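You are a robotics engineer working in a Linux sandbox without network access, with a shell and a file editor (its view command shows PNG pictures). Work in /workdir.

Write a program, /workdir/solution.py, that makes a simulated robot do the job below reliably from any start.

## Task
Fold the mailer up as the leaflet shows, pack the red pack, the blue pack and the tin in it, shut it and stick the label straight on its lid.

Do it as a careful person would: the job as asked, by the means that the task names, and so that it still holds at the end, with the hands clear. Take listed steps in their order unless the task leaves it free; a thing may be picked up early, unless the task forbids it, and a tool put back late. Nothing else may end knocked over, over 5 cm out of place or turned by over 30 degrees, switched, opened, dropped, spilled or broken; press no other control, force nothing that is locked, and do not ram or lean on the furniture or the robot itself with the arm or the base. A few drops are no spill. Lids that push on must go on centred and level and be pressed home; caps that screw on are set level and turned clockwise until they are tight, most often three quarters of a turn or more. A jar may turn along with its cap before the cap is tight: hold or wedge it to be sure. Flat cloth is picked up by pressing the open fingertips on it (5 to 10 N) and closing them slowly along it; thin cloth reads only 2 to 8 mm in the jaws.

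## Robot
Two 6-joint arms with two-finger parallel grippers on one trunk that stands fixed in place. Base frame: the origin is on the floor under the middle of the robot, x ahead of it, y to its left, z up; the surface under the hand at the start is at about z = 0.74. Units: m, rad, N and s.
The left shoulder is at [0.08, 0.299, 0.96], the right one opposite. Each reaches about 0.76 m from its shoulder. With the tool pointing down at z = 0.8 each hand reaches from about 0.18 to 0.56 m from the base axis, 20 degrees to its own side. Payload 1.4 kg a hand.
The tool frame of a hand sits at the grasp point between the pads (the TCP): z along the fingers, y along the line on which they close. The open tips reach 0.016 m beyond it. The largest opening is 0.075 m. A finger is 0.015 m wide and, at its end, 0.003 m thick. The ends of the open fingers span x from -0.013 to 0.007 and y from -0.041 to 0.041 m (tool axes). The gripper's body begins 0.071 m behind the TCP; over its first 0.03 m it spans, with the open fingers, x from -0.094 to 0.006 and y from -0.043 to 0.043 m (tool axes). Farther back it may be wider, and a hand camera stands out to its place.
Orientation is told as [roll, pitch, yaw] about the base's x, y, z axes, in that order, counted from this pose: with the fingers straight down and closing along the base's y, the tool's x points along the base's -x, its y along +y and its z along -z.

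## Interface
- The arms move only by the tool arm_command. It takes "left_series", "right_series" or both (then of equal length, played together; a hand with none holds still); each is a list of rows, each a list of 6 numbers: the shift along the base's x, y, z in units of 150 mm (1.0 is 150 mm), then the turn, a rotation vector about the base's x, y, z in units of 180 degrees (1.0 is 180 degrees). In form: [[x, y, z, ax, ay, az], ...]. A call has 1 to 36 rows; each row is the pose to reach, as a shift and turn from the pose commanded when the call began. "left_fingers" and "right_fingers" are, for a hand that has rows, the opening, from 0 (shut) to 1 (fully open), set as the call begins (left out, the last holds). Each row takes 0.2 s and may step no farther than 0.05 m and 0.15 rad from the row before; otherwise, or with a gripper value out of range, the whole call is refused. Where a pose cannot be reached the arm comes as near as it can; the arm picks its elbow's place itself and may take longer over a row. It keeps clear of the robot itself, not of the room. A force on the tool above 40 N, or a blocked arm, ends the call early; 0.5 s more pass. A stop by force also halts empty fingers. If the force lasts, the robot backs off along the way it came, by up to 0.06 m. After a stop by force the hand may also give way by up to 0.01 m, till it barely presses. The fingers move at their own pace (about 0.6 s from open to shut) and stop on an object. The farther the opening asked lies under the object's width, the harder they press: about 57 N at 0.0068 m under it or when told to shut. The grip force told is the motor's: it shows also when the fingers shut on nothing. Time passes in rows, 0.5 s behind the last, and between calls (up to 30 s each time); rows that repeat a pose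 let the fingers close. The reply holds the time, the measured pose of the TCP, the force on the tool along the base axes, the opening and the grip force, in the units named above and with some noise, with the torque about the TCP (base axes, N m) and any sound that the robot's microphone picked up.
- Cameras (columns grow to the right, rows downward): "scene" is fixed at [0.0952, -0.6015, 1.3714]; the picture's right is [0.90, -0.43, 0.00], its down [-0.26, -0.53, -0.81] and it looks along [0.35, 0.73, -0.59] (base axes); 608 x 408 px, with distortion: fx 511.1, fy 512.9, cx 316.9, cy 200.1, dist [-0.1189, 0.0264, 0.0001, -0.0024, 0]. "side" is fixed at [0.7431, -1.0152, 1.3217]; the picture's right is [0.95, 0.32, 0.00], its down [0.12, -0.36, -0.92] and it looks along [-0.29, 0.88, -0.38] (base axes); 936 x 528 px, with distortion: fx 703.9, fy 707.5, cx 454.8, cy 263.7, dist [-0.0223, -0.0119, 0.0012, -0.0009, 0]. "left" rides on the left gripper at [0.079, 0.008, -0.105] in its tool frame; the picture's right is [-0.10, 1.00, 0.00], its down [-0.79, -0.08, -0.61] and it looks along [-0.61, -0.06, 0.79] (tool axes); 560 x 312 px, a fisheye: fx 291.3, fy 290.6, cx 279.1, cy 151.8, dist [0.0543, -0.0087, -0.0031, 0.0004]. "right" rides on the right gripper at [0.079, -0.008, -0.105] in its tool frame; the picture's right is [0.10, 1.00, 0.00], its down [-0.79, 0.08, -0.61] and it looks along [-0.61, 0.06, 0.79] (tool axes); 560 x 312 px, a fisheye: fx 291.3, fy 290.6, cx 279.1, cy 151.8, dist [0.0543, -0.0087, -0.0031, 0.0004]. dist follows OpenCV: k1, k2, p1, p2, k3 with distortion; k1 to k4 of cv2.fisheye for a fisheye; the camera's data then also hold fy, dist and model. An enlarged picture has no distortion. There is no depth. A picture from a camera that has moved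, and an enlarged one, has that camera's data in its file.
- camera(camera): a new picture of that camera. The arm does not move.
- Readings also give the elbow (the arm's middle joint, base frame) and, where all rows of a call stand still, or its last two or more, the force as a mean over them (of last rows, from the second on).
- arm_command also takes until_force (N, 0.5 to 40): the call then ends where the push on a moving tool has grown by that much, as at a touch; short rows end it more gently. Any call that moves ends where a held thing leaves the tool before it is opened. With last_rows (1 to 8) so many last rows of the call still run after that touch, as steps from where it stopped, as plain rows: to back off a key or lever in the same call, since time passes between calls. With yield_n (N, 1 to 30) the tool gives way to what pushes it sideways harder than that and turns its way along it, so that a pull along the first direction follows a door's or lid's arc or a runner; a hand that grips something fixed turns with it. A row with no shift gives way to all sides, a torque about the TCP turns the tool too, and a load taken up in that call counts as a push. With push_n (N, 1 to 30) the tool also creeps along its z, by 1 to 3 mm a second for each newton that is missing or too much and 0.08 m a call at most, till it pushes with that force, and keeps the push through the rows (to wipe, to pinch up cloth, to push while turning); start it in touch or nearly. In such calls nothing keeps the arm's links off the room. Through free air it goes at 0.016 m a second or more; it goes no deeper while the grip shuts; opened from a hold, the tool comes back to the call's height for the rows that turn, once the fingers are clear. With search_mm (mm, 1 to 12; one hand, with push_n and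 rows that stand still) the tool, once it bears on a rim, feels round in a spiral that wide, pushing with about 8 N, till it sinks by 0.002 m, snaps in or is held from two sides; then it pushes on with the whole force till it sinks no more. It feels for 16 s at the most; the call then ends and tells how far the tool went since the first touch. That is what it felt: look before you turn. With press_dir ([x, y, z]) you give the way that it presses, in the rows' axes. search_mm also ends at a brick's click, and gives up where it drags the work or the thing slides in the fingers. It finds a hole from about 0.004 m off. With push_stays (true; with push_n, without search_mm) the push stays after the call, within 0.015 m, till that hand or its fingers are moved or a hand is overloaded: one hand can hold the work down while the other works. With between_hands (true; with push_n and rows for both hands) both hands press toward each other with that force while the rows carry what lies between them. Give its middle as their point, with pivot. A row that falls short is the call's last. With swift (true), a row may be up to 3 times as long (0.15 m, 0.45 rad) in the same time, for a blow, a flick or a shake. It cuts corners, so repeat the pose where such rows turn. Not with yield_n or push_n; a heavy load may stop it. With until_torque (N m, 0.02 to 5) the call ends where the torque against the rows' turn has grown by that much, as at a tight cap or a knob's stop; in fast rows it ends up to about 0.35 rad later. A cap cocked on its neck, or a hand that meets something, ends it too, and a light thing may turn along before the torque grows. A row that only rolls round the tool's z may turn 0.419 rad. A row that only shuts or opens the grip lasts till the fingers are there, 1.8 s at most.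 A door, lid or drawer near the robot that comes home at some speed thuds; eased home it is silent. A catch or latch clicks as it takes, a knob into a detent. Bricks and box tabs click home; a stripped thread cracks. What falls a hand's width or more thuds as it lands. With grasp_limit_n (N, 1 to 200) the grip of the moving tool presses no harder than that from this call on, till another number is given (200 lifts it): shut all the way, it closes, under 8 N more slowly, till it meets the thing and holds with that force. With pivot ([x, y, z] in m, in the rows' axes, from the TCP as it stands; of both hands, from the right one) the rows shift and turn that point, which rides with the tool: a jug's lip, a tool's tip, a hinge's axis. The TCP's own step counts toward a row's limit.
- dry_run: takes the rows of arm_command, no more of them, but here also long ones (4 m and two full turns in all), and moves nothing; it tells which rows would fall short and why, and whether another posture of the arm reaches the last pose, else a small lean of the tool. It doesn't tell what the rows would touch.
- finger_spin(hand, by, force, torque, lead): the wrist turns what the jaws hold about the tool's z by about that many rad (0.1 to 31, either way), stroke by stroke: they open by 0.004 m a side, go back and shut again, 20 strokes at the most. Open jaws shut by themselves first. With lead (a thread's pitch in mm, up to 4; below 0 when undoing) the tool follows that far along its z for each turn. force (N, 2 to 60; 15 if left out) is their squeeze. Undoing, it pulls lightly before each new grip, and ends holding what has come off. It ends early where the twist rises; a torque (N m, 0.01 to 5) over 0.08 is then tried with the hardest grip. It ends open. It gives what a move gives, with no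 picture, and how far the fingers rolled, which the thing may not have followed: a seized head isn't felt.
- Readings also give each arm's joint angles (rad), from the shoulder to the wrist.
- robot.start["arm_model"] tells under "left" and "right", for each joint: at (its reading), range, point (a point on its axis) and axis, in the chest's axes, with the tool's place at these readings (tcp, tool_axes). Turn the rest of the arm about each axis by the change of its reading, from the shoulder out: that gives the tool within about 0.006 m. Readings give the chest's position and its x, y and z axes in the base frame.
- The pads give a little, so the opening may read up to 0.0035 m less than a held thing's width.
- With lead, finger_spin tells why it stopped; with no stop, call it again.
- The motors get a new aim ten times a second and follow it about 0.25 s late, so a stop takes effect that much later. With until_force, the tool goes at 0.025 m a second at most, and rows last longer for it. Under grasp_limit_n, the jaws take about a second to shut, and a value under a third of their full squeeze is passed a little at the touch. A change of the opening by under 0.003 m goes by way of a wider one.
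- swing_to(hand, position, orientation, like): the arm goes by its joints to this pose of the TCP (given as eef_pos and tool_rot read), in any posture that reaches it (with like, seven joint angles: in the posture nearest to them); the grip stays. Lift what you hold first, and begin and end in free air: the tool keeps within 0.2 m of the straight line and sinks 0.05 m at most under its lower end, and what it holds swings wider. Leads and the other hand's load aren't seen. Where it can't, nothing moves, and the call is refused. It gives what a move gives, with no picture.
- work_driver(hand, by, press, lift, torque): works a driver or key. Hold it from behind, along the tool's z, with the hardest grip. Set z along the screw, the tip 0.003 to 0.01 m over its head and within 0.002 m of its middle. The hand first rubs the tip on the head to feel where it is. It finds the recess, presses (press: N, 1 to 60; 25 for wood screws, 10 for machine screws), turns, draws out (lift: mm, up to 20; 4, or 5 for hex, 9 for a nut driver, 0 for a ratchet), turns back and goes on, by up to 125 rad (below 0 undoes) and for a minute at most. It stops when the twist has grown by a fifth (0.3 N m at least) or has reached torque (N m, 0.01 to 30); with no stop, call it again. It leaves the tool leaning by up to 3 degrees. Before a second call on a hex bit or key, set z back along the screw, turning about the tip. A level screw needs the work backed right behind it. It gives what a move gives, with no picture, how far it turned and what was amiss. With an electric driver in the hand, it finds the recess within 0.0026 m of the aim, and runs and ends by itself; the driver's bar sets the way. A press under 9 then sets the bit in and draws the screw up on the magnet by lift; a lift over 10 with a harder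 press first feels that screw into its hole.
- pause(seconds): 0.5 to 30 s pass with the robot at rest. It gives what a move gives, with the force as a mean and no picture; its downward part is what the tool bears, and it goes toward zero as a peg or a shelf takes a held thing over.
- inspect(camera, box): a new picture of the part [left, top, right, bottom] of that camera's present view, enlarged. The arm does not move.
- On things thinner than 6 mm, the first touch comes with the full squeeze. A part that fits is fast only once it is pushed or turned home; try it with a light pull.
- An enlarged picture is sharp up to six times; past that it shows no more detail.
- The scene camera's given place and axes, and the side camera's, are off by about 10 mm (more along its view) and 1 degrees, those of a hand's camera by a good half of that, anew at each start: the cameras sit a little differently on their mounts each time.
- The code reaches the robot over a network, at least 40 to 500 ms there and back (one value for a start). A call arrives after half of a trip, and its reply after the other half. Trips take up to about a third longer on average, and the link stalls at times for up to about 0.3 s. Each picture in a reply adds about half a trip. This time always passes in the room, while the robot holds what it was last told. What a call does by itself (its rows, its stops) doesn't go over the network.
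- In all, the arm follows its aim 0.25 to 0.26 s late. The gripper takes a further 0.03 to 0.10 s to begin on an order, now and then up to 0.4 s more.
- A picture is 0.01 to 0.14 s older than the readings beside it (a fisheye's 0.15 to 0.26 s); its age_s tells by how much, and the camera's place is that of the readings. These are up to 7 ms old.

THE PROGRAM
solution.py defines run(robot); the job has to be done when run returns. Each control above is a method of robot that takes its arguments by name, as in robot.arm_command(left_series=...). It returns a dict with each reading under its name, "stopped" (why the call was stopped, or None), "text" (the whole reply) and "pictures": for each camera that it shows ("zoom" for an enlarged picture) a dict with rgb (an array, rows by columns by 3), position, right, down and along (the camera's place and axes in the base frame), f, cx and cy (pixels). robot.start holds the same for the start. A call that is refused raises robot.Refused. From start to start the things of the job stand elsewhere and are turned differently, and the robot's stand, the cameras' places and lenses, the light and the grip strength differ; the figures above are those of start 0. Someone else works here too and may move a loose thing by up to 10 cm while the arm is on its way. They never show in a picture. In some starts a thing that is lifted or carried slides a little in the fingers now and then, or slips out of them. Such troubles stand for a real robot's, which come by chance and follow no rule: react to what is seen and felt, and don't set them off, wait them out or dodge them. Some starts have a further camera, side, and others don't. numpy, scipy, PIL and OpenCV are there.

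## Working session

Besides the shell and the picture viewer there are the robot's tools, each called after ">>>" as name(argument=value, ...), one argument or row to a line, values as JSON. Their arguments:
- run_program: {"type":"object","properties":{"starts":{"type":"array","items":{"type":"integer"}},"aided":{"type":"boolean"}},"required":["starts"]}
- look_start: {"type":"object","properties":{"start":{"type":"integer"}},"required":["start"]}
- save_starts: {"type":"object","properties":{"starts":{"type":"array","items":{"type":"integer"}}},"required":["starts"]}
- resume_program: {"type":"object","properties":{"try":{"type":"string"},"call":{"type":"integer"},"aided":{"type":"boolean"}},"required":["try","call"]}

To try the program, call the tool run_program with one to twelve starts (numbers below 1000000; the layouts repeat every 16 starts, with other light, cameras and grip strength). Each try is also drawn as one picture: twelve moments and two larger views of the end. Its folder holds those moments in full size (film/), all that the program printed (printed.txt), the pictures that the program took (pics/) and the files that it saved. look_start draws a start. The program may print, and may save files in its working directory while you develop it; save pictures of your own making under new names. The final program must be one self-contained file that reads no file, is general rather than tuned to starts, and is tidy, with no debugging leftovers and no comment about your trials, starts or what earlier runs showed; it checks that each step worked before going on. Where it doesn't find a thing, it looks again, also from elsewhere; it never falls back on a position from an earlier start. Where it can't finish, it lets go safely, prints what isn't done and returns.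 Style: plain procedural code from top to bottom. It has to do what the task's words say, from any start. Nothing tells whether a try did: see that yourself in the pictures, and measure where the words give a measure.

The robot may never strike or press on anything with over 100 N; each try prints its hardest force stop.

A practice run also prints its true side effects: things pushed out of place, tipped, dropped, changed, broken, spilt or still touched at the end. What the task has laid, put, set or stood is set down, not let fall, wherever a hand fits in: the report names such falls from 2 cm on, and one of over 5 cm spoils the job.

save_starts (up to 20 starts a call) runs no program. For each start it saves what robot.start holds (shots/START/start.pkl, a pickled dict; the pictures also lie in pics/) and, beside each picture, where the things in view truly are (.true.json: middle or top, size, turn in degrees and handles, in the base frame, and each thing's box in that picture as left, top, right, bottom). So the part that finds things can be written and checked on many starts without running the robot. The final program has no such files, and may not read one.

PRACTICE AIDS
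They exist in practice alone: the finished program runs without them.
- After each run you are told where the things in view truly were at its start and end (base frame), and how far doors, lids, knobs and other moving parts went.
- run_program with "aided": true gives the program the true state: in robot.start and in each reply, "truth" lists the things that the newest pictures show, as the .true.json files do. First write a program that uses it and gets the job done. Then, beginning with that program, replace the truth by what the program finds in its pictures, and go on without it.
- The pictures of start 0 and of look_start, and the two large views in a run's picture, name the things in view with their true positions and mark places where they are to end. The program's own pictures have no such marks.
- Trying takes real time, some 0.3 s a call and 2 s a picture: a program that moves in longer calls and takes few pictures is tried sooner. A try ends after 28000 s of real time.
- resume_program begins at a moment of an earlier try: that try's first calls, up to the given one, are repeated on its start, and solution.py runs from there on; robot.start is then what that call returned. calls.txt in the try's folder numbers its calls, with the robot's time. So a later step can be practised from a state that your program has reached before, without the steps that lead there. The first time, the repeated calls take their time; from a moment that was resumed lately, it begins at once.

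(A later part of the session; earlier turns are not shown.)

```bash
cd /workdir; cat src/a_core.py src/b_card.py
```

```text
"""Fold a roll-end mailer, pack it, shut it and label it."""
from itertools import product

import cv2
import numpy as np
from scipy.optimize import least_squares
from scipy.spatial.transform import Rotation

HANDS = ('left', 'right')
WARES = ('tin', 'red pack', 'blue pack')
TABLE = 0.74
HALF = 0.0015                                # half the card's thickness
DOWN = np.diag([-1.0, 1.0, -1.0])            # the tool's axes with the fingers straight down
UP = np.array([0.0, 0.0, 1.0])
JOINTS = [0, 1, 3, 4, 5, 6]                  # the readings that belong to real joints
TIP = np.array([0.0005, 0.0, 0.016])         # the middle of the fingers' ends, in the tool frame
DEAD_BAND = np.radians([0.28, 0.7, 0.55, 0.45, 0.4, 0.35])
STIFFNESS = np.array([52, 75, 70, 21, 11, 10])   # of the joints, in N m per rad
S = {}                                       # all that is known of the robot and the scene


class Trouble(Exception):
    """A step that did not work."""


# ---------------------------------------------------------------- geometry

def turn(axis, degrees):
    return Rotation.from_rotvec(np.radians(degrees) * np.asarray(axis, float)).as_matrix()


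def rx(degrees):
    return turn([1, 0, 0], degrees)


def ry(degrees):
    return turn([0, 1, 0], degrees)


def rz(degrees):
    return turn([0, 0, 1], degrees)


def pose(R, p):
    T = np.eye(4)
    T[:3, :3], T[:3, 3] = R, p
    return T


def shift(p):
    return pose(np.eye(3), p)


def inv(T):
    return pose(T[:3, :3].T, -T[:3, :3].T @ T[:3, 3])


def app(T, points):
    return np.asarray(points, float) @ T[:3, :3].T + T[:3, 3]


def unit(v):
    return np.asarray(v, float) / (np.linalg.norm(v, axis=-1, keepdims=True) + 1e-12)


def nudge(x, about):
    """A small shift x[:3] and turn x[3:] about a point."""
    R = Rotation.from_rotvec(x[3:]).as_matrix()
    return pose(R, about - R @ about + x[:3])


def between(A, B):
    """The shift and the rotation vector that lead from pose(s) A to pose(s) B."""
    R = B[..., :3, :3] @ np.swapaxes(A[..., :3, :3], -1, -2)
    turns = Rotation.from_matrix(R.reshape(-1, 3, 3)).as_rotvec().reshape(R.shape[:-1])
    return np.concatenate([B[..., :3, 3] - A[..., :3, 3], turns], -1)


def blend(A, B, t):
    return nudge(t * between(A, B), A[:3, 3]) @ A


def heading(T):
    return np.degrees(np.arctan2(T[1, 0], T[0, 0]))


def wrap(degrees, period=360):
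    return (degrees + period / 2) % period - period / 2


# ---------------------------------------------------------------- arms

def make_arm(start, hand):
    """The arm's model; its errors are zero until it is calibrated."""
    m, chest = start['arm_model'][hand], np.array(start['chest position'])
    axis = unit(np.array(m['axis'])[JOINTS])
    arm = dict(at=np.array(m['at'])[JOINTS], range=np.array(m['range'])[JOINTS], axis=axis,
               point=np.array(m['point'])[JOINTS] + chest, skew=np.array([np.cross(np.eye(3), a) for a in axis]),
               tcp=pose(Rotation.from_matrix(np.array(m['tool_axes']).T).as_matrix(), m['tcp'] + chest),
               base=np.eye(4), offset=np.zeros(6), sag=np.zeros(6), tip=shift(TIP), lead=np.zeros(6),
               push=np.zeros(3), opening=0.075, load=np.zeros((0, 4)))
    arm['sent'] = read_pose(start, hand)
    arm['mount'] = inv(arm['sent'] @ arm['tip']) @ camera_pose(start['pictures'][hand])
    arm['aim'] = arm['at'].copy()
    return arm


def read_pose(reply, hand):
    return pose(Rotation.from_euler('xyz', reply[hand + '_tool_rot']).as_matrix() @ DOWN, reply[hand + '_eef_pos'])


def chain(arm, q):
    """For joint angles (..., 6): the TCP pose, and each joint's axis and a point on it."""
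    q = np.asarray(q)
    T = np.broadcast_to(np.eye(4), q.shape[:-1] + (4, 4))
    axes, points = [], []
    for i in range(6):
        a, K, p = (q[..., i] - arm['at'][i])[..., None, None], arm['skew'][i], arm['point'][i]
        axes.append(T[..., :3, :3] @ arm['axis'][i])
        points.append(T[..., :3, :3] @ p + T[..., :3, 3])
        step = np.zeros(T.shape)
        step[..., :3, :3] = np.eye(3) + np.sin(a) * K + (1 - np.cos(a)) * (K @ K)
        step[..., :3, 3], step[..., 3, 3] = p - step[..., :3, :3] @ p, 1
        T = T @ step
    return T @ arm['tcp'], np.stack(axes, -2), np.stack(points, -2)


def gravity_load(arm, q):
    """Roughly the torque that the arm's own weight puts on each joint."""
    T, axes, p = chain(arm, q)
    wrist, grip = (T @ [-0.044, 0, -0.165, 1])[..., :3], (T @ [-0.04, 0, -0.095, 1])[..., :3]
    middles = np.stack([p[..., 0, :], (p[..., 1, :] + p[..., 2, :]) / 2, (p[..., 2, :] + p[..., 3, :]) / 2,
                        p[..., 4, :], wrist, grip], -2)
    beyond = np.triu(np.ones((6, 6))) * [0, 1.4, 1.0, 0.45, 0.4, 0.7]
    lever = beyond @ middles - beyond.sum(1)[:, None] * p
    return (np.cross(lever, [0, 0, -9.81]) * axes).sum(-1)


def tip_pose(arm, q):
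    """Where the fingertips truly are at these joint readings."""
    return arm['base'] @ chain(arm, q + arm['offset'] + arm['sag'] * gravity_load(arm, q))[0] @ arm['tip']


def solve_chain(arm, goal, q, rounds=40):
    """Joint angles for TCP pose(s), and how far they fall short."""
    q = np.broadcast_to(q, goal.shape[:-2] + (6,)).copy()
    weight = np.array([1, 1, 1, 0.2, 0.2, 0.2])
    low, high = arm['range'][:, 0] - 0.3, arm['range'][:, 1] + 0.3
    low[2] = 0.35
    for _ in range(rounds):
        T, axes, points = chain(arm, q)
        miss = between(T, goal) * weight
        if np.abs(miss).max() < 2e-5:
            break
        Jt = np.concatenate([np.cross(axes, T[..., None, :3, 3] - points), axes], -1) * weight
        step = np.linalg.solve(Jt @ np.swapaxes(Jt, -1, -2) + 1e-4 * np.eye(6), Jt @ miss[..., None])[..., 0]
        q = np.clip(q + step * np.minimum(1, 0.4 / (np.abs(step).max(-1, keepdims=True) + 1e-9)), low, high)
    return q, np.linalg.norm(miss, axis=-1)


def solve(hand, goal, q=None):
    """Joint readings that put the fingertips at the pose(s), and the room left to the joints' ends (rad)."""
    arm = S[hand]
    q, miss = solve_chain(arm, inv(arm['base']) @ np.asarray(goal) @ inv(arm['tip']),
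                          np.array([0.5, 0.5, 1.7, 0.6, 1.57, 0.0]) if q is None else q)
    q = q - arm['offset'] - arm['sag'] * gravity_load(arm, q)
    room = np.minimum(np.minimum(q - arm['range'][:, 0], arm['range'][:, 1] - q).min(-1), q[..., 2] - 0.45)
    return q, np.where(miss < 1e-3, room, -0.5 - 10 * miss)


def joints(hand):
    """The present joint readings, sharpened by the finer reading of the tool's pose."""
    reply = S['reply']
    return solve_chain(S[hand], read_pose(reply, hand), np.array(reply[hand + '_joint angles'])[JOINTS], 3)[0]


def where(hand):
    arm, q = S[hand], joints(hand)
    felt = np.array(S['reply'][hand + '_ft_force']) * arm['push'].any()
    return tip_pose(arm, q + 0.4 * arm['sag'] * joint_load(arm, q, felt))


def aimed(hand):
    return tip_pose(S[hand], S[hand]['aim'])


def send(commands, **options):
    """Play rows of joint commands; a stop or a row out of reach is Trouble."""
    series = {h: np.concatenate([[S[h]['sent']], chain(S[h], np.array(q))[0]]) for h, q in commands.items()}
    rows = {h: [] for h in series}
    for i in range(len(next(iter(commands.values())))):
        steps = np.array([between(T[i], T[i + 1]) for T in series.values()])
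        parts = 1 + int(max(np.linalg.norm(steps[:, :3], axis=1).max() / 0.049,
                            np.linalg.norm(steps[:, 3:], axis=1).max() / 0.148))
        for h, T in series.items():
            rows[h] += [blend(T[i], T[i + 1], (k + 1) / parts) for k in range(parts)]
    for first in range(0, len(next(iter(rows.values()))), 36):
        call = dict(options)
        for h in rows:
            part = np.array(rows[h][first:first + 36])
            call[h + '_series'] = (between(S[h]['sent'], part) / ([0.15] * 3 + [np.pi] * 3)).tolist()
            call[h + '_fingers'] = float(np.clip(S[h]['opening'] / 0.075, 0, 1))
            S[h]['sent'] = part[-1]
        reply = S['reply'] = S['robot'].arm_command(**call)
        short = [f'{key}: {reply[key]}' for key in reply if 'out of reach' in key]
        if reply['stopped'] or short:
            for h in rows:
                S[h].update(sent=read_pose(reply, h), aim=joints(h), lead=np.zeros(6), push=np.zeros(3))
            raise Trouble(f"the arm stopped ({reply['stopped'] or short[0]})")


def joint_load(arm, q, force):
    """The joint torques of a force at the fingertips."""
    T, axes, points = chain(arm, q)
    return np.cross(axes, app(T, TIP) - points) @ force


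def follow(tracks, pushes=None, wait=0, **options):
    """Run along joint tracks. Each command leads by the joint's dead band and by what it gives under the push."""
    commands = {}
    for h, track in tracks.items():
        arm, commands[h] = S[h], []
        for i in list(range(len(track))) + [-1] * wait:
            arm['lead'] = np.clip(arm['lead'] + 4 * (track[i] - arm['aim']), -DEAD_BAND, DEAD_BAND)
            arm['aim'], arm['push'] = track[i], pushes[h][i] if pushes else arm['push']
            q = arm['aim'] + arm['lead'] + joint_load(arm, arm['aim'], arm['push']) / STIFFNESS
            commands[h].append(np.clip(q, arm['range'][:, 0] + 0.003, arm['range'][:, 1] - 0.003))
    send(commands, **options)


def with_force(step):
    return step if isinstance(step, tuple) else (step, np.zeros(3))


def move(paths, speed=0.1, spin=0.6, **options):
    """Take the fingertips of one or both hands straight through lists of poses, or of (pose, force to push with)."""
    last = {h: (aimed(h), S[h]['push']) for h in paths}
    rows, pushes = {h: [] for h in paths}, {h: [] for h in paths}
    for i in range(max(map(len, paths.values()))):
        goal = {h: with_force(path[min(i, len(path) - 1)]) for h, path in paths.items()}
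        steps = np.array([np.r_[between(last[h][0], goal[h][0]), goal[h][1] - last[h][1]] for h in paths])
        count = 1 + int(5 * (np.linalg.norm(steps.reshape(-1, 3, 3), axis=2) / [speed, spin, 20]).max())
        for h in paths:
            rows[h] += [blend(last[h][0], goal[h][0], (k + 1) / count) for k in range(count)]
            pushes[h] += list(np.linspace(last[h][1], goal[h][1], count + 1)[1:])
        last = goal
    tracks = {}
    for h in paths:
        tracks[h], room = solve(h, rows[h], S[h]['aim'])
        if room.min() < -0.1:
            raise Trouble(f'the {h} hand cannot reach {rows[h][room.argmin()][:3, 3].round(3)}')
    follow(tracks, pushes, **options)


def settle(hands, within=0.0012, rounds=3):
    """In free air, correct the commands until the fingertips are where they are aimed."""
    for _ in range(rounds):
        commands = {}
        for h in hands:
            arm = S[h]
            if np.linalg.norm(between(where(h), aimed(h))[:3]) > within:
                miss = arm['aim'] - joints(h)
                pull = np.clip((arm['lead'] + miss) * np.sign(miss), 0.7 * DEAD_BAND, 3 * DEAD_BAND) * np.sign(miss)
                arm['lead'] = np.where(np.abs(miss) > 0.0015, pull, arm['lead'])
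                commands[h] = [np.clip(arm['aim'] + arm['lead'], arm['range'][:, 0] + 0.003, arm['range'][:, 1] - 0.003)]
        if not commands:
            break
        send(commands)


def fingers(openings, **options):
    for h, opening in openings.items():
        S[h]['opening'] = opening
    follow({h: [S[h]['aim']] for h in openings}, wait=2, **options)


# ---------------------------------------------------------------- cameras

def camera_pose(picture):
    R = Rotation.from_matrix(np.array([picture['right'], picture['down'], picture['along']], float).T)
    return pose(R.as_matrix(), picture['position'])


def look(camera):
    """A new picture, with the camera's calibrated pose under 'pose'."""
    picture = S['robot'].camera(camera=camera)['pictures'][camera]
    picture['camera'] = camera
    picture['joints'] = {h: joints(h) for h in HANDS}
    picture['widths'] = {h: S['reply'][h + '_width'] for h in HANDS}
    if camera in HANDS:
        picture['pose'] = where(camera) @ S[camera]['mount']
    else:
        picture['pose'] = S['fixed'].setdefault(camera, camera_pose(picture))
    return picture


def project(picture, points, C=None):
    X = app(inv(picture['pose'] if C is None else C), points)
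    if picture.get('model') == 'fisheye':
        r = np.hypot(X[..., 0], X[..., 1]) + 1e-12
        t = np.arctan2(r, X[..., 2])
        scale = t * np.polyval(list(picture['dist'])[::-1] + [1], np.minimum(t * t, 2.5)) / r
        x, y = X[..., 0] * scale, X[..., 1] * scale
    else:
        k1, k2, p1, p2, k3 = picture.get('dist', np.zeros(5))
        x, y = X[..., 0] / np.maximum(X[..., 2], 1e-3), X[..., 1] / np.maximum(X[..., 2], 1e-3)
        r2 = np.minimum(x * x + y * y, 1.0)
        scale = 1 + r2 * (k1 + r2 * (k2 + r2 * k3))
        x, y = x * scale + 2 * p1 * x * y + p2 * (r2 + 2 * x * x), y * scale + p1 * (r2 + 2 * y * y) + 2 * p2 * x * y
    return np.stack([picture['f'] * x + picture['cx'], picture.get('fy', picture['f']) * y + picture['cy']], -1)


def in_view(picture, pixels, margin=3):
    return ((pixels > margin) & (pixels < np.array(picture['rgb'].shape[1::-1]) - 1 - margin)).all(-1)


def sample(image, pixels):
    pixels = pixels.astype(np.float32)
    return cv2.remap(image, pixels[..., 0], pixels[..., 1], cv2.INTER_LINEAR, borderMode=cv2.BORDER_REPLICATE)


def smooth(picture):
    if 'smooth' not in picture:
        picture['smooth'] = cv2.GaussianBlur(picture['rgb'].astype(np.float32), (0, 0), 0.7)
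    return picture['smooth']


def level_grid(low, high, cell, z):
    """Points of a level plane, with x along the rows and y along the columns."""
    x, y = np.meshgrid(np.arange(low[0], high[0], cell), np.arange(low[1], high[1], cell), indexing='ij')
    return np.stack([x, y, np.full(x.shape, z)], -1)


def plan_view(picture, grid):
    """The picture's colours at a grid of points, and which of them it sees."""
    pixels = project(picture, grid)
    return sample(smooth(picture), pixels), in_view(picture, pixels)
# ---------------------------------------------------------------- the mailer's shape
# Its frame: origin in the middle of the floor, u toward the lid, v to the left, w up.

def make_panels():
    """name: (parent, point on the crease, the crease's axis, outline), in mm on the flat blank."""
    def mirrored(half):
        return half + [(u, -v) for u, v in half[::-1]]
    ear = [(59.5, 92.5), (111.5, 92.5), (110, 119), (96.3, 143.8), (63.5, 143.8), (59.5, 139.8)]
    inner = [(53.3, 160.5), (50.7, 215.2), (40, 215.2), (37.5, 218), (21.5, 218), (19, 215.2)]
    panels = {
        'floor': (None, (0, 0), (1, 0), mirrored([(56.5, 95.8), (-56.5, 95.8)])),
        'front': ('floor', (-56.5, 0), (0, 1),
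                  mirrored([(-56.5, 92.5), (-113.8, 92.5), (-113.8, 10.3), (-106.5, 7.3), (-103.7, 2)])),
        'back': ('floor', (56.5, 0), (0, -1), mirrored([(114.3, 92.5), (56.5, 92.5)])),
        'lid': ('back', (114.3, 0), (0, -1), mirrored([(223.8, 84.3), (114.3, 84.3)])),
        'tuck': ('lid', (223.8, 0), (0, -1), mirrored([(275, 58), (272, 69), (264, 77), (253, 79.5), (223.8, 79.5)]))}
    for side, s in (('L', 1), ('R', -1)):
        for name, parent, v, shape in (
                ('front ear', 'front', 92.5, [(-u, v) for u, v in ear[::-1]]),
                ('back ear', 'back', 92.5, ear),
                ('outer', 'floor', 95.8, [(56, 95.8), (57.8, 99), (57.8, 153.8), (-57.8, 153.8), (-57.8, 99), (-56, 95.8)]),
                ('top', 'outer ' + side, 153.8, [(53.4, 153.8), (53.4, 160.5), (-53.4, 160.5), (-53.4, 153.8)]),
                ('inner', 'top ' + side, 160.5, inner + [(-u, v) for u, v in inner[::-1]]),
                ('wing', 'lid', 84.3, [(216.5, 84.3), (199, 132.5), (162.5, 132.5), (143, 120), (131, 110.5),
                                       (123, 101.5), (119, 93), (117, 84.3)])):
            panels[name + ' ' + side] = (parent, (0, s * v), (s, 0), [(a, s * b) for a, b in shape][::s])
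    return panels


PANELS = make_panels()


def make_rim(step=4):
    """Points along all panels' outlines: place, outward normal, panel, and whether it is the blank's outer edge."""
    shapes = [np.float32(panel[3]) for panel in PANELS.values()]
    rim = []
    for index, shape in enumerate(shapes):
        for a, b in zip(shape, np.roll(shape, -1, 0)):
            count, normal = int(np.linalg.norm(b - a) / step), unit([b[1] - a[1], a[0] - b[0]])
            for k in range(count):
                p = a + (k + 0.5) / count * (b - a)
                free = all(cv2.pointPolygonTest(other, (p + 3.5 * normal).tolist(), False) < 0 for other in shapes)
                rim.append((np.append(p, 0) / 1000, np.append(normal, 0), index, free))
    return [np.array(column) for column in zip(*rim)]


RIM, RIM_NORMAL, RIM_PANEL, RIM_FREE = make_rim()


def lying(x, y, degrees):
    """The pose(s) of the mailer on the table."""
    T, cos, sin = np.tile(shift([0, 0, TABLE + HALF]), np.shape(x) + (1, 1)), np.cos(np.radians(degrees)), np.sin(np.radians(degrees))
    T[..., 0, 0], T[..., 0, 1], T[..., 0, 3], T[..., 1, 0], T[..., 1, 1], T[..., 1, 3] = cos, -sin, x, sin, cos, y
    return T


def spot_of(T):
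    return np.array([T[0, 3], T[1, 3], heading(T)])


def panel_frames(box, angles):
    """For each panel, the motion that takes it from the flat blank to its place."""
    frames = {'floor': box}
    for name, (parent, point, axis, _) in list(PANELS.items())[1:]:
        fold = np.radians(angles.get(name, 0)) * np.array([0, 0, 0, *axis, 0])
        frames[name] = frames[parent] @ nudge(fold, np.array([*point, 0]) / 1000)
    return frames


# ---------------------------------------------------------------- finding the blank

def brownness(rgb):
    return np.log((rgb[..., 0] + 8) / (rgb[..., 2] + 8))


def match_blank(picture):
    """The blank's rough pose, from the brown patch that it makes on the table, and the share of it that is seen."""
    cell = 0.005
    grid = level_grid((0.0, -0.6), (1.0, 0.6), cell, TABLE)
    rgb, seen = plan_view(picture, grid)
    hue = (rgb[..., 1] - rgb[..., 2]) / np.maximum(rgb[..., 0] - rgb[..., 2], 1)
    brown = brownness(rgb)
    plain = np.percentile(brown[seen & (rgb[..., 1] > 90)], 40)
    card = np.clip((brown - plain - 0.15) / 0.15, 0, 1) * seen * (hue > 0.25) * (hue < 0.85)
    best = (-np.inf, None)
    for angle in range(0, 360, 3):
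        stencil = np.zeros((121, 121), np.float32)
        for panel in PANELS.values():
            corners = np.array(panel[3]) @ rz(angle)[:2, :2].T / 1000 / cell + 60
            cv2.fillPoly(stencil, [np.int32(corners[:, ::-1] * 16)], 1.0, shift=4)
        weights = (2 * stencil - cv2.dilate(stencil, np.ones((9, 9)))) / stencil.sum()
        score = cv2.filter2D(card.astype(np.float32), -1, weights, borderType=cv2.BORDER_CONSTANT)
        if score.max() > best[0]:
            best = (score.max(), lying(*grid[np.unravel_index(score.argmax(), score.shape)][:2], angle))
    return best[1], best[0]


def blank_edges(picture, C, box, reach):
    """Points of the flat blank's outline, the pixels where the picture shows them, and the edge's normals there."""
    points, outward = app(box, RIM[RIM_FREE]), RIM_NORMAL[RIM_FREE] @ box[:3, :3].T
    points[:, 2] -= HALF * np.sign(((C[:3, 3] - points) * outward).sum(1))
    pixels = project(picture, points, C)
    along = project(picture, points + 1e-3 * np.cross([0, 0, 1], outward), C) - pixels
    normals = unit(along[:, ::-1] * [-1, 1])
    steps = np.arange(-reach - 6, reach + 6.1, 0.5)
    profile = sample(smooth(picture), pixels[:, None] + steps[:, None] * normals[:, None])
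    brown, rise = brownness(profile), np.gradient(profile[..., 2], axis=1)[:, 12:-12]
    score = rise * np.clip((brown[:, :-24] - brown[:, 20:-4] - 0.08) / 0.1, 0, 1)
    i, k = np.arange(len(score)), np.clip(score.argmax(1), 1, score.shape[1] - 2)
    before, peak, after = rise[i, k - 1], rise[i, k], rise[i, k + 1]
    found = steps[12 + k] + np.clip(0.25 * (before - after) / (before - 2 * peak + after - 1e-6), -0.5, 0.5)
    hits = pixels + found[:, None] * normals
    good = (score[i, k] > 2.0) & in_view(picture, hits)
    return points[good], hits[good], normals[good]


def sight_blank(picture, box, reaches):
    """The camera pose from which a blank at 'box' looks as in this picture, the fit's weights, and its support."""
    start, x = picture['pose'], np.zeros(6)
    for reach in reaches:
        points, hits, normals = blank_edges(picture, nudge(x, start[:3, 3]) @ start, box, reach)

        def misses(x):
            off = project(picture, points, nudge(x, start[:3, 3]) @ start) - hits
            return np.r_[(off * normals).sum(1), x * reach / ([0.1] * 3 + [0.4] * 3)]
        fit = least_squares(misses, x, loss='cauchy', f_scale=reach / 5, x_scale=[0.001] * 3 + [0.005] * 3, max_nfev=12)
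        x = fit.x
    weights = np.linalg.cholesky(np.linalg.inv(np.linalg.inv(fit.jac.T @ fit.jac + np.eye(6))
                                               + np.diag([0.0005] * 3 + [0.0015] * 3) ** 2)).T
    return nudge(x, start[:3, 3]) @ start, weights, int((np.abs(fit.fun[:-6]) < 0.6).sum())
```

```bash
cd /workdir; cat src/c_calib.py src/d_shapes.py src/e_tools.py
```

```text
# ---------------------------------------------------------------- calibration

def side_of(hand):
    return 1 if hand == 'left' else -1


def other(hand):
    return 'right' if hand == 'left' else 'left'


def swing(goals, rate=0.9):
    """Go to joint readings along straight lines in joint space."""
    count = 2 + int(5 * max(np.abs(q - S[h]['aim']).max() for h, q in goals.items()) / rate)
    follow({h: np.linspace(S[h]['aim'], q, count)[1:] for h, q in goals.items()})


def parked(hand):
    return solve(hand, pose(rz(-20 * side_of(hand)) @ DOWN, [0.3, 0.38 * side_of(hand), 0.96]))[0]


def find_blank():
    """The blank's rough pose from a fixed camera, or failing that from a hand's."""
    for camera in [c for c in ('scene', 'side') if c in S['robot'].start['pictures']] + list(HANDS):
        box, share = match_blank(look(camera))
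        if share > 0.5:
            return box
    raise Trouble('the flat mailer was not found')


def survey_postures(hand, box, count):
    """Widely different postures, well above all things, from which the hand's camera sees much of the blank."""
    s, rng = side_of(hand), np.random.default_rng(0)
    goals = np.array([pose(rz(-s * rng.uniform(-50, 130)) @ ry(rng.uniform(-40, 25)) @ rx(rng.uniform(-45, 45)) @ DOWN,
                           [rng.uniform(0.27, 0.52), s * rng.uniform(-0.08, 0.26), TABLE + rng.uniform(0.11, 0.15)])
                      for _ in range(500)])
    q, room = solve(hand, goals)
    picture, rim = S['robot'].start['pictures'][hand], app(box, RIM[RIM_FREE])
    pixels = np.array([project(picture, rim, goal @ S[hand]['mount']) for goal in goals])
    seen = (in_view(picture, pixels, 15) & (pixels[..., 1] < 230)).mean(1) * (room > 0.12) * (q[:, 2] < 2.2)
    q = q[np.argsort(-seen)[:90]]
    chosen = [S[hand]['aim']]
    for _ in range(count):
        gaps = np.linalg.norm((q[:, None] - chosen) * [2, 1, 1, 1, 1.5, 0.7], axis=2).min(1)
        chosen.append(q[gaps.argmax()])
    return sorted(chosen[1:], key=lambda posture: posture[5])


def fingertip_pixels(hand, pictures):
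    """Where the open fingers' near corners stand in the hand's pictures."""
    gray = np.percentile([smooth(p).mean(2) for p in pictures], 60, axis=0).astype(np.float32)
    corners = np.array([[0.005, s * (pictures[0]['widths'][hand] / 2 + 0.0012), 0] for s in (-1, 1)])
    pixels = []
    for x0, y0 in np.int32(project(pictures[0], corners, S[hand]['mount'])) - 30:
        window = cv2.resize(gray[y0:y0 + 65, x0:x0 + 60], None, fx=4, fy=4, interpolation=cv2.INTER_CUBIC)
        level = 0.6 * np.percentile(window[-30:], 10) + 0.4 * np.median(window[:60])
        labels = cv2.connectedComponents(np.uint8(window < level))[1]
        rows, columns = np.nonzero(labels == np.bincount(labels[-1], minlength=2)[1:].argmax() + 1)
        pixels.append([x0 + columns[rows < rows.min() + 12].mean() / 4 - 0.375, y0 + rows.min() / 4 - 0.5])
    return corners, np.array(pixels)


def set_errors(hand, x):
    """Put 25 error values into the arm's model: base, joint offsets, sag, camera mount and fingertips."""
    arm = S[hand]
    arm['base'] = nudge(x[:6], arm['point'][0])
    arm['offset'], arm['sag'] = x[6:12], np.r_[0, x[12:16], 0]
    arm['tip'] = shift(TIP + x[22:25])
    arm['mount'] = nudge(x[16:22], arm['told mount'][:3, 3]) @ arm['told mount']


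def fit_arms():
    """Fit both arms' errors, and the places where the blank lay, to all sightings of it."""
    spread = np.r_[[0.004] * 3, [0.012] * 3, np.radians([0.7, 0.7, 1, 2, 2, 2.5]), np.radians([0.05, 0.08, 0.3, 0.5]),
                   [0.005] * 3, [0.007] * 3, [0.001] * 3]
    usual = np.r_[np.zeros(12), np.radians([0.03, 0.12, 0.5, 0.9]), np.zeros(9)]
    boxes = S['blank places']

    def misses(x):
        places = np.array([lying(*(p * [0.02, 0.02, 3] + [b[0, 3], b[1, 3], heading(b)]))
                           for p, b in zip(x[50:].reshape(-1, 3), boxes)])
        out = [x[:50], 0.2 * x[50:]]
        for hand, errors in zip(HANDS, x[:50].reshape(2, 25)):
            set_errors(hand, usual + errors * spread)
            arm = S[hand]
            q, place, seen_from, weights = map(np.array, zip(*arm['sightings']))
            off = between(places[place] @ seen_from, tip_pose(arm, q) @ arm['mount'])
            out.append((weights @ off[..., None]).ravel())
            corners, pixels = arm['fingertips']
            out.append((project(S['robot'].start['pictures'][hand], corners, arm['mount']) - pixels).ravel() / 0.3)
        return np.concatenate(out), places
    fit = least_squares(lambda x: misses(x)[0], np.zeros(50 + 3 * len(boxes)), max_nfev=4)
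    fit = least_squares(lambda x: misses(x)[0], fit.x, loss='soft_l1', f_scale=2.0, max_nfev=4)
    S['blank places'] = list(misses(fit.x)[1])
    S['box'] = S['blank places'][-1]
    S['fit'] = fit.x, fit.fun, spread, usual  #DEV


def add_sighting(hand, reaches):
    picture = look(hand)
    C, weights, support = sight_blank(picture, S['blank places'][-1], reaches)
    print(hand, 'support', support)  #DEV
    if support > 70:
        S[hand]['sightings'].append((picture['joints'][hand], len(S['blank places']) - 1,
                                     inv(S['blank places'][-1]) @ C, weights))
    return picture


def calibrate():
    """Use the flat blank as a target to learn where each hand and its camera truly are."""
    swing({h: parked(h) for h in HANDS})
    S['blank places'] = [find_blank()]
    for hand in HANDS:
        arm, pictures = S[hand], []
        arm['sightings'], arm['told mount'] = [], arm['mount']
        for q in survey_postures(hand, S['blank places'][-1], 8):
            swing({hand: q})
            S['reply'] = S['robot'].pause(seconds=0.5)
            pictures.append(add_sighting(hand, (36, 18, 8, 4, 2)))
        arm['fingertips'] = fingertip_pixels(hand, pictures)
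        swing({hand: parked(hand)})
    fit_arms()


def begin(robot):
    S.clear()
    S.update(robot=robot, reply=robot.start, fixed={}, angles={}, things={}, sounds=[])
    for hand in HANDS:
        S[hand] = make_arm(robot.start, hand)
# ---------------------------------------------------------------- clearances
# The arms are strings of balls (x, y, z, radius); things are blocks (pose, half sizes).

def beads(a, b, radius, count, end_radius=None):
    return np.linspace([*a, radius], [*b, radius if end_radius is None else end_radius], count) / 1000


FINGER = np.concatenate([beads((4.5, 1.3, 14.7), (2.5, 3.5, -12), 1.3, 6, 3.5), beads((1.5, 4.5, -19), (-5, 11, -52), 4.5, 4, 11),
                         beads((-4, 1.3, 14.7), (-48, 4, -38), 1.3, 10, 4), beads((-58, 6, -46), (-86, 9, -58), 6, 3, 9),
                         beads((-8, 3, -4), (-35, 12, -55), 3, 5, 12)])
PALM = np.concatenate([beads((x, -27, -77), (x, 27, -77), 16, 3) for x in (-12, -45, -78)]
                      + [beads((-44, 0, -100), (-44, 0, -170), 31, 4), beads((0, 0, -122), (60, 0, -122), 9, 4),
                         beads((84, 0, -118), (84, 0, -118), 22, 1)])
PEDESTAL = (shift([0.05, 0, 0.685]), np.array([0.1, 0.45, 0.2]))
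MAST = (shift([0, 0, 1.2]), np.array([0.04, 0.04, 0.35]))


def arm_balls(hand, q, opening):
    """Balls that cover the fingers, the hand and the arm at joint readings (..., 6)."""
    arm = S[hand]
    T, axes, p = chain(arm, q + arm['offset'] + arm['sag'] * gravity_load(arm, q))
    finger = FINGER + [0, opening / 2, 0, 0]
    local = np.concatenate([finger, finger * [1, -1, 1, 1], PALM * [1, 1 + 11 * opening, 1, 1], arm['load']])
    middles = [local[:, :3] @ np.swapaxes(T[..., :3, :3], -1, -2) + T[..., None, :3, 3]]
    forearm = p[..., 3, :] - p[..., 2, :]
    knee = p[..., 2, :] + 0.057 * forearm + 0.231 * np.cross(forearm, axes[..., 2, :])
    radii = [local[:, 3]]
    for a, b, sizes in ((p[..., 4, :], p[..., 4, :] - 0.03 * axes[..., 4, :], [40, 38]),
                        (p[..., 3, :], knee, [54, 52, 48, 44] + [40] * 4), (p[..., 2, :], p[..., 1, :], [40] * 7)):
        middles.append(np.linspace(a, b, len(sizes), axis=-2))
        radii.append(np.array(sizes) / 1000)
    return app(arm['base'], np.concatenate(middles, -2)), np.concatenate(radii)


def block_gap(balls, block):
    beyond = np.abs(app(inv(block[0]), balls[0])) - block[1]
    return (np.linalg.norm(np.maximum(beyond, 0), axis=-1) + np.minimum(beyond.max(-1), 0) - balls[1]).min(-1)


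def ball_gap(a, b):
    square = (a[0] ** 2).sum(-1)[..., None] + (b[0] ** 2).sum(-1)[..., None, :] - 2 * a[0] @ np.swapaxes(b[0], -1, -2)
    return (np.sqrt(np.maximum(square, 0)) - a[1][:, None] - b[1]).min((-1, -2))


def panel_gaps(balls, name, frame):
    """Each ball's distance from a panel."""
    local, outline = app(inv(frame), balls[0]), cv2.convexHull(np.float32(PANELS[name][3]))[:, 0] / 1000
    normals = unit((np.roll(outline, -1, 0) - outline)[:, ::-1] * [1, -1])
    beside, above = (local[..., :2] @ normals.T - (outline * normals).sum(1)).max(-1), np.abs(local[..., 2]) - HALF
    return np.hypot(np.maximum(beside, 0), np.maximum(above, 0)) - balls[1]


def clearances(hand, q, opening, angles):
    """The arm's distances from the mailer, the table, other things and the robot itself, at joint readings (..., 6)."""
    balls, partner = arm_balls(hand, q, opening), S[other(hand)]
    frames = panel_frames(S['box'], angles)
    near = (balls[0][..., :-10, :], balls[1][:-10])
    told = partner['aim'] + joint_load(partner, partner['aim'], partner['push']) / STIFFNESS
    card = np.min([panel_gaps(near, name, frames[name]) for name in PANELS], 0)
    ends = np.flatnonzero(np.tile(FINGER[:, 2] > -0.015, 2))
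    return dict(mailer=card.min(-1), body=np.delete(card, ends, -1).min(-1),
                table=(near[0][..., 2] - near[1]).min(-1) - TABLE,
                things=np.min([block_gap(near, block) for block in [MAST, *S['things'].values()]], 0),
                pedestal=block_gap(near, PEDESTAL) - 0.02,
                partner=np.min([ball_gap(balls, arm_balls(other(hand), posture, partner['opening']))
                                for posture in (partner['aim'], told, *partner.get('plan', []))], 0) - 0.015)
# ---------------------------------------------------------------- getting about

def at(hand, u, v, w, yaw=0, back=0, out=0):
    """A fingertip pose in the mailer's frame (mm, degrees), mirrored for the right hand.

    With all angles zero the fingers point down and close along v, with the camera toward -u.
    After the yaw the wrist leans toward the lid by 'back' and to the hand's own side by 'out'."""
    s = side_of(hand)
    return S['box'] @ pose(rx(-s * out) @ ry(back) @ rz(s * yaw) @ DOWN, np.array([u, s * v, w]) / 1000)


def way(hand, u, v, w):
    """A vector of the mailer's frame, mirrored for the right hand, in base axes."""
    return S['box'][:3, :3] @ [u, side_of(hand) * v, w]


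def raised(T, height):
    return shift([0, 0, height]) @ T


def tipped(T, degrees):
    """The pose with the wrist leaning toward the camera's side."""
    return T @ pose(ry(-degrees), [0, 0, 0])


def touching(T, *directions):
    """Draw the pose back until the shut fingers' corners, not their middle, reach its place."""
    for d in directions:
        T = shift(-np.abs(d @ T[:3, :2]) @ [0.0055, 0.0025] * np.asarray(d)) @ T
    return T


def carried(panel, angles, pinned):
    """The motion of whatever clings to a panel, from the flat blank to these angles, while another is pinned."""
    frames = panel_frames(S['box'], angles)
    return S['box'] @ inv(frames[pinned]) @ frames[panel] @ inv(S['box'])


def least_clearance(hand, q):
    return np.min(list(clearances(hand, q, S[hand]['opening'], S['angles']).values()), 0)


def joint_track(postures, step):
    lengths = np.r_[0, np.cumsum(np.abs(np.diff(postures, axis=0) * [1.5, 1.5, 1.2, 1, 1, 0.7]).max(1) + 1e-9)]
    marks = lengths[-1] * (1 - np.cos(np.linspace(0.6, np.pi - 0.3, 3 + int(lengths[-1] / step)))) / 2
    marks = (marks - marks[0]) / (marks[-1] - marks[0]) * lengths[-1]
    return np.array([np.interp(marks, lengths, column) for column in np.transpose(postures)]).T


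def go(hand, T, opening=None):
    """Take a hand through free air to a pose, by way of up to two other postures."""
    arm, rng = S[hand], np.random.default_rng(0)
    arm['opening'] = arm['opening'] if opening is None else opening
    goal, room = solve(hand, T)
    if room < -0.08:
        raise Trouble(f'the {hand} hand cannot reach {T[:3, 3].round(3)}')
    ends = np.array([arm['aim'], goal])
    end_gaps, end_places = least_clearance(hand, ends) - 0.002, tip_pose(arm, ends)[:, :3, 3]

    def spare(postures):
        track = joint_track(postures, 0.07)
        away = np.linalg.norm(tip_pose(arm, track)[:, None, :3, 3] - end_places, axis=2)
        return (least_clearance(hand, track) - np.minimum(0.02, (end_gaps + 0.12 * away).min(1))).min()
    routes, best = [ends], (-np.inf, ends)
    for spread in (0.04, 0.08, 0.12, 0.17):
        offsets = spread * np.r_[[[0, 0, 1]], rng.uniform([-1, -0.3, 0.2], [0.4, 1, 1.2], (5, 3))] * [1, side_of(hand), 1]
        stops, room = solve(hand, [[shift(o) @ end for end in (aimed(hand), T)] for o in offsets], ends)
        for pair, fine in zip(stops, room > 0):
            routes += [[ends[0], *pair[use], ends[1]] for use in ([0], [1], [0, 1]) if fine[use].all()]
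    for route in routes:
        best = max(best, (spare(route), route), key=lambda entry: entry[0])
        if best[0] > 0:
            break
    print('   go', hand, len(best[1]), round(best[0] * 1000)) if best[0] < 0 else None  #DEV
    if best[0] < -0.018:
        raise Trouble(f'the {hand} hand has no free way to {T[:3, 3].round(3)}')
    follow({hand: joint_track(best[1], 0.16)[1:]})


def roomiest(hand, paths, opening=0, enough=0.008):
    """Of several paths, the first with room to spare, or else the one with most."""
    best = (-np.inf, None)
    for path in paths:
        poses, forces = zip(*map(with_force, path))
        q, room = solve(hand, poses)
        told = q + np.array([joint_load(S[hand], *pair) for pair in zip(q, forces)]) / STIFFNESS
        gaps = clearances(hand, np.array([q, told]), opening, S['angles'])
        spare = min(0.1 * room.min(), gaps['things'][0].min() - 0.005, gaps['body'][0, 0] + 0.002,
                    gaps['pedestal'].min(), gaps['partner'].min())
        best = max(best, (spare, path), key=lambda entry: entry[0])
        if spare > enough:
            break
    print('   roomiest', STEP[0], hand, round(best[0] * 1000)) if best[0] < 0.002 and STEP[0]!='round' else None  #DEV
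    return best[1]


def hold(hand, spots, work, brace=0, force=18):
    """Pin the mailer to the table at one of the spots, in a stance that leaves the other hand room for its work."""
    s = side_of(hand)
    S[other(hand)]['plan'] = solve(other(hand), [with_force(step)[0] for step in work])[0]
    stances = [rx(-s * out) @ ry(back) @ rz(s * yaw) @ DOWN
               for out in (25, 34, 10) for back in (-12, -22, 3) for yaw in (-45, 0, 22, -90)]
    T = roomiest(hand, ([(touching(pose(R, spot), -UP), -force * UP)] for spot in spots for R in stances))[0][0]
    S[other(hand)]['plan'] = []
    go(hand, raised(T, 0.008), 0)
    move({hand: [raised(T, -0.001), (T, brace - 0.75 * force * UP)]}, speed=0.03)
    missing = np.clip(force - S['reply'][hand + '_ft_force'][2], -0.3 * force, 0.5 * force)
    move({hand: [(T, S[hand]['push'] - 0.8 * missing * UP)]})
    tell('  hold ' + tip(hand), [])  #DEV


def let_go(hand, height=0.012):
    T = aimed(hand)
    move({hand: [T, raised(T, height)]})


def against(hand, panel, angles, spot, lean, force=0, depth=0, face=-1):
    """Fingers on a panel's outer face (or its inner one) at a spot of the flat blank, and their force on it.

    The spot touches them 'depth' mm behind their ends."""
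    frame, T = panel_frames(S['box'], {**S['angles'], **angles})[panel], at(hand, 0, 0, 0, *lean)
    T[:3, 3] = app(frame, [spot[0] / 1000, side_of(hand) * spot[1] / 1000, face * HALF])
    T = touching(T, -face * frame[:3, 2]) @ shift([0, 0, depth / 1000])
    lowest = 2 * T[2, 3] - touching(T, -UP)[2, 3]
    return raised(T, max(0, TABLE - lowest)), -face * force * frame[:3, 2]


def lag(hand):
    """How far the fingertips are from where they are aimed."""
    return where(hand)[:3, 3] - aimed(hand)[:3, 3]


def pry_path(T, panel, inward, push, bends):
    """A finger's way from a stance at a flat panel's edge, as it lifts the panel through a list of bends."""
    T = touching(T, inward, -UP)
    motions = [carried(panel, bend, 'floor') for bend in bends]
    return [(T, push * inward - UP)] + [(M @ T, M[:3, :3] @ (push * inward + 0.5 * UP)) for M in motions]


def pry(hand, path):
    """Lift a panel that lies flat by the friction of a finger's side on its edge."""
    push = path[0][1] + UP
    inward = unit(push)
    on_top = shift(0.012 * inward + 2 * HALF * UP) @ path[0][0]
    go(hand, raised(on_top, 0.007), 0)
    move({hand: [raised(on_top, -0.002)]}, speed=0.02)
    error = np.clip(where(hand)[2, 3] - on_top[2, 3], -0.002, 0.003)
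    path = [(raised(T, error), force) for T, force in path]
    T = path[0][0]
    outside = shift(-0.007 * inward + 0.0005 * UP) @ T
    move({hand: [raised(on_top, 0.006), raised(outside, 0.008), outside]}, speed=0.04)
    move({hand: [(T, 2.5 * inward), (T, 3 * inward - 5 * UP), (T, push - 5 * UP), path[0]]}, speed=0.02)
    tell('  engaged %.1f ' % (error * 1000) + tip(hand), [])  #DEV
    for i, step in enumerate(path[1:]):
        if lag(hand) @ unit(S[hand]['push']) > 0.018:
            break
        move({hand: [step]}, speed=0.07 if i else 0.02, spin=0.35)
        tell('  lifted ' + tip(hand)) if i == len(path) - 2 else None  #DEV
    move({hand: [shift(-0.016 * unit(S[hand]['push'])) @ aimed(hand)]})


def gripping(hand, panel, angles, spot, direction, camera=1):
    """Jaws astride a panel with their ends at a spot of the flat blank and the wrist in a direction from there."""
    wrist = way(hand, *rz(direction)[:, 0])
    beside = camera * way(hand, *rz(direction)[:, 1])
    flat = pose(np.c_[beside, np.cross(beside, wrist), -wrist], at(hand, *spot, 0)[:3, 3])
    return carried(panel, {**S['angles'], **angles}, 'floor') @ flat


def drawn_back(T, distance):
    return T @ shift([0, 0, -distance])


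def brace(hand, u, v):
    """Change the sideways force of a hand that pins the mailer."""
    move({hand: [(aimed(hand), way(hand, u, v, S[hand]['push'][2]))]})
```

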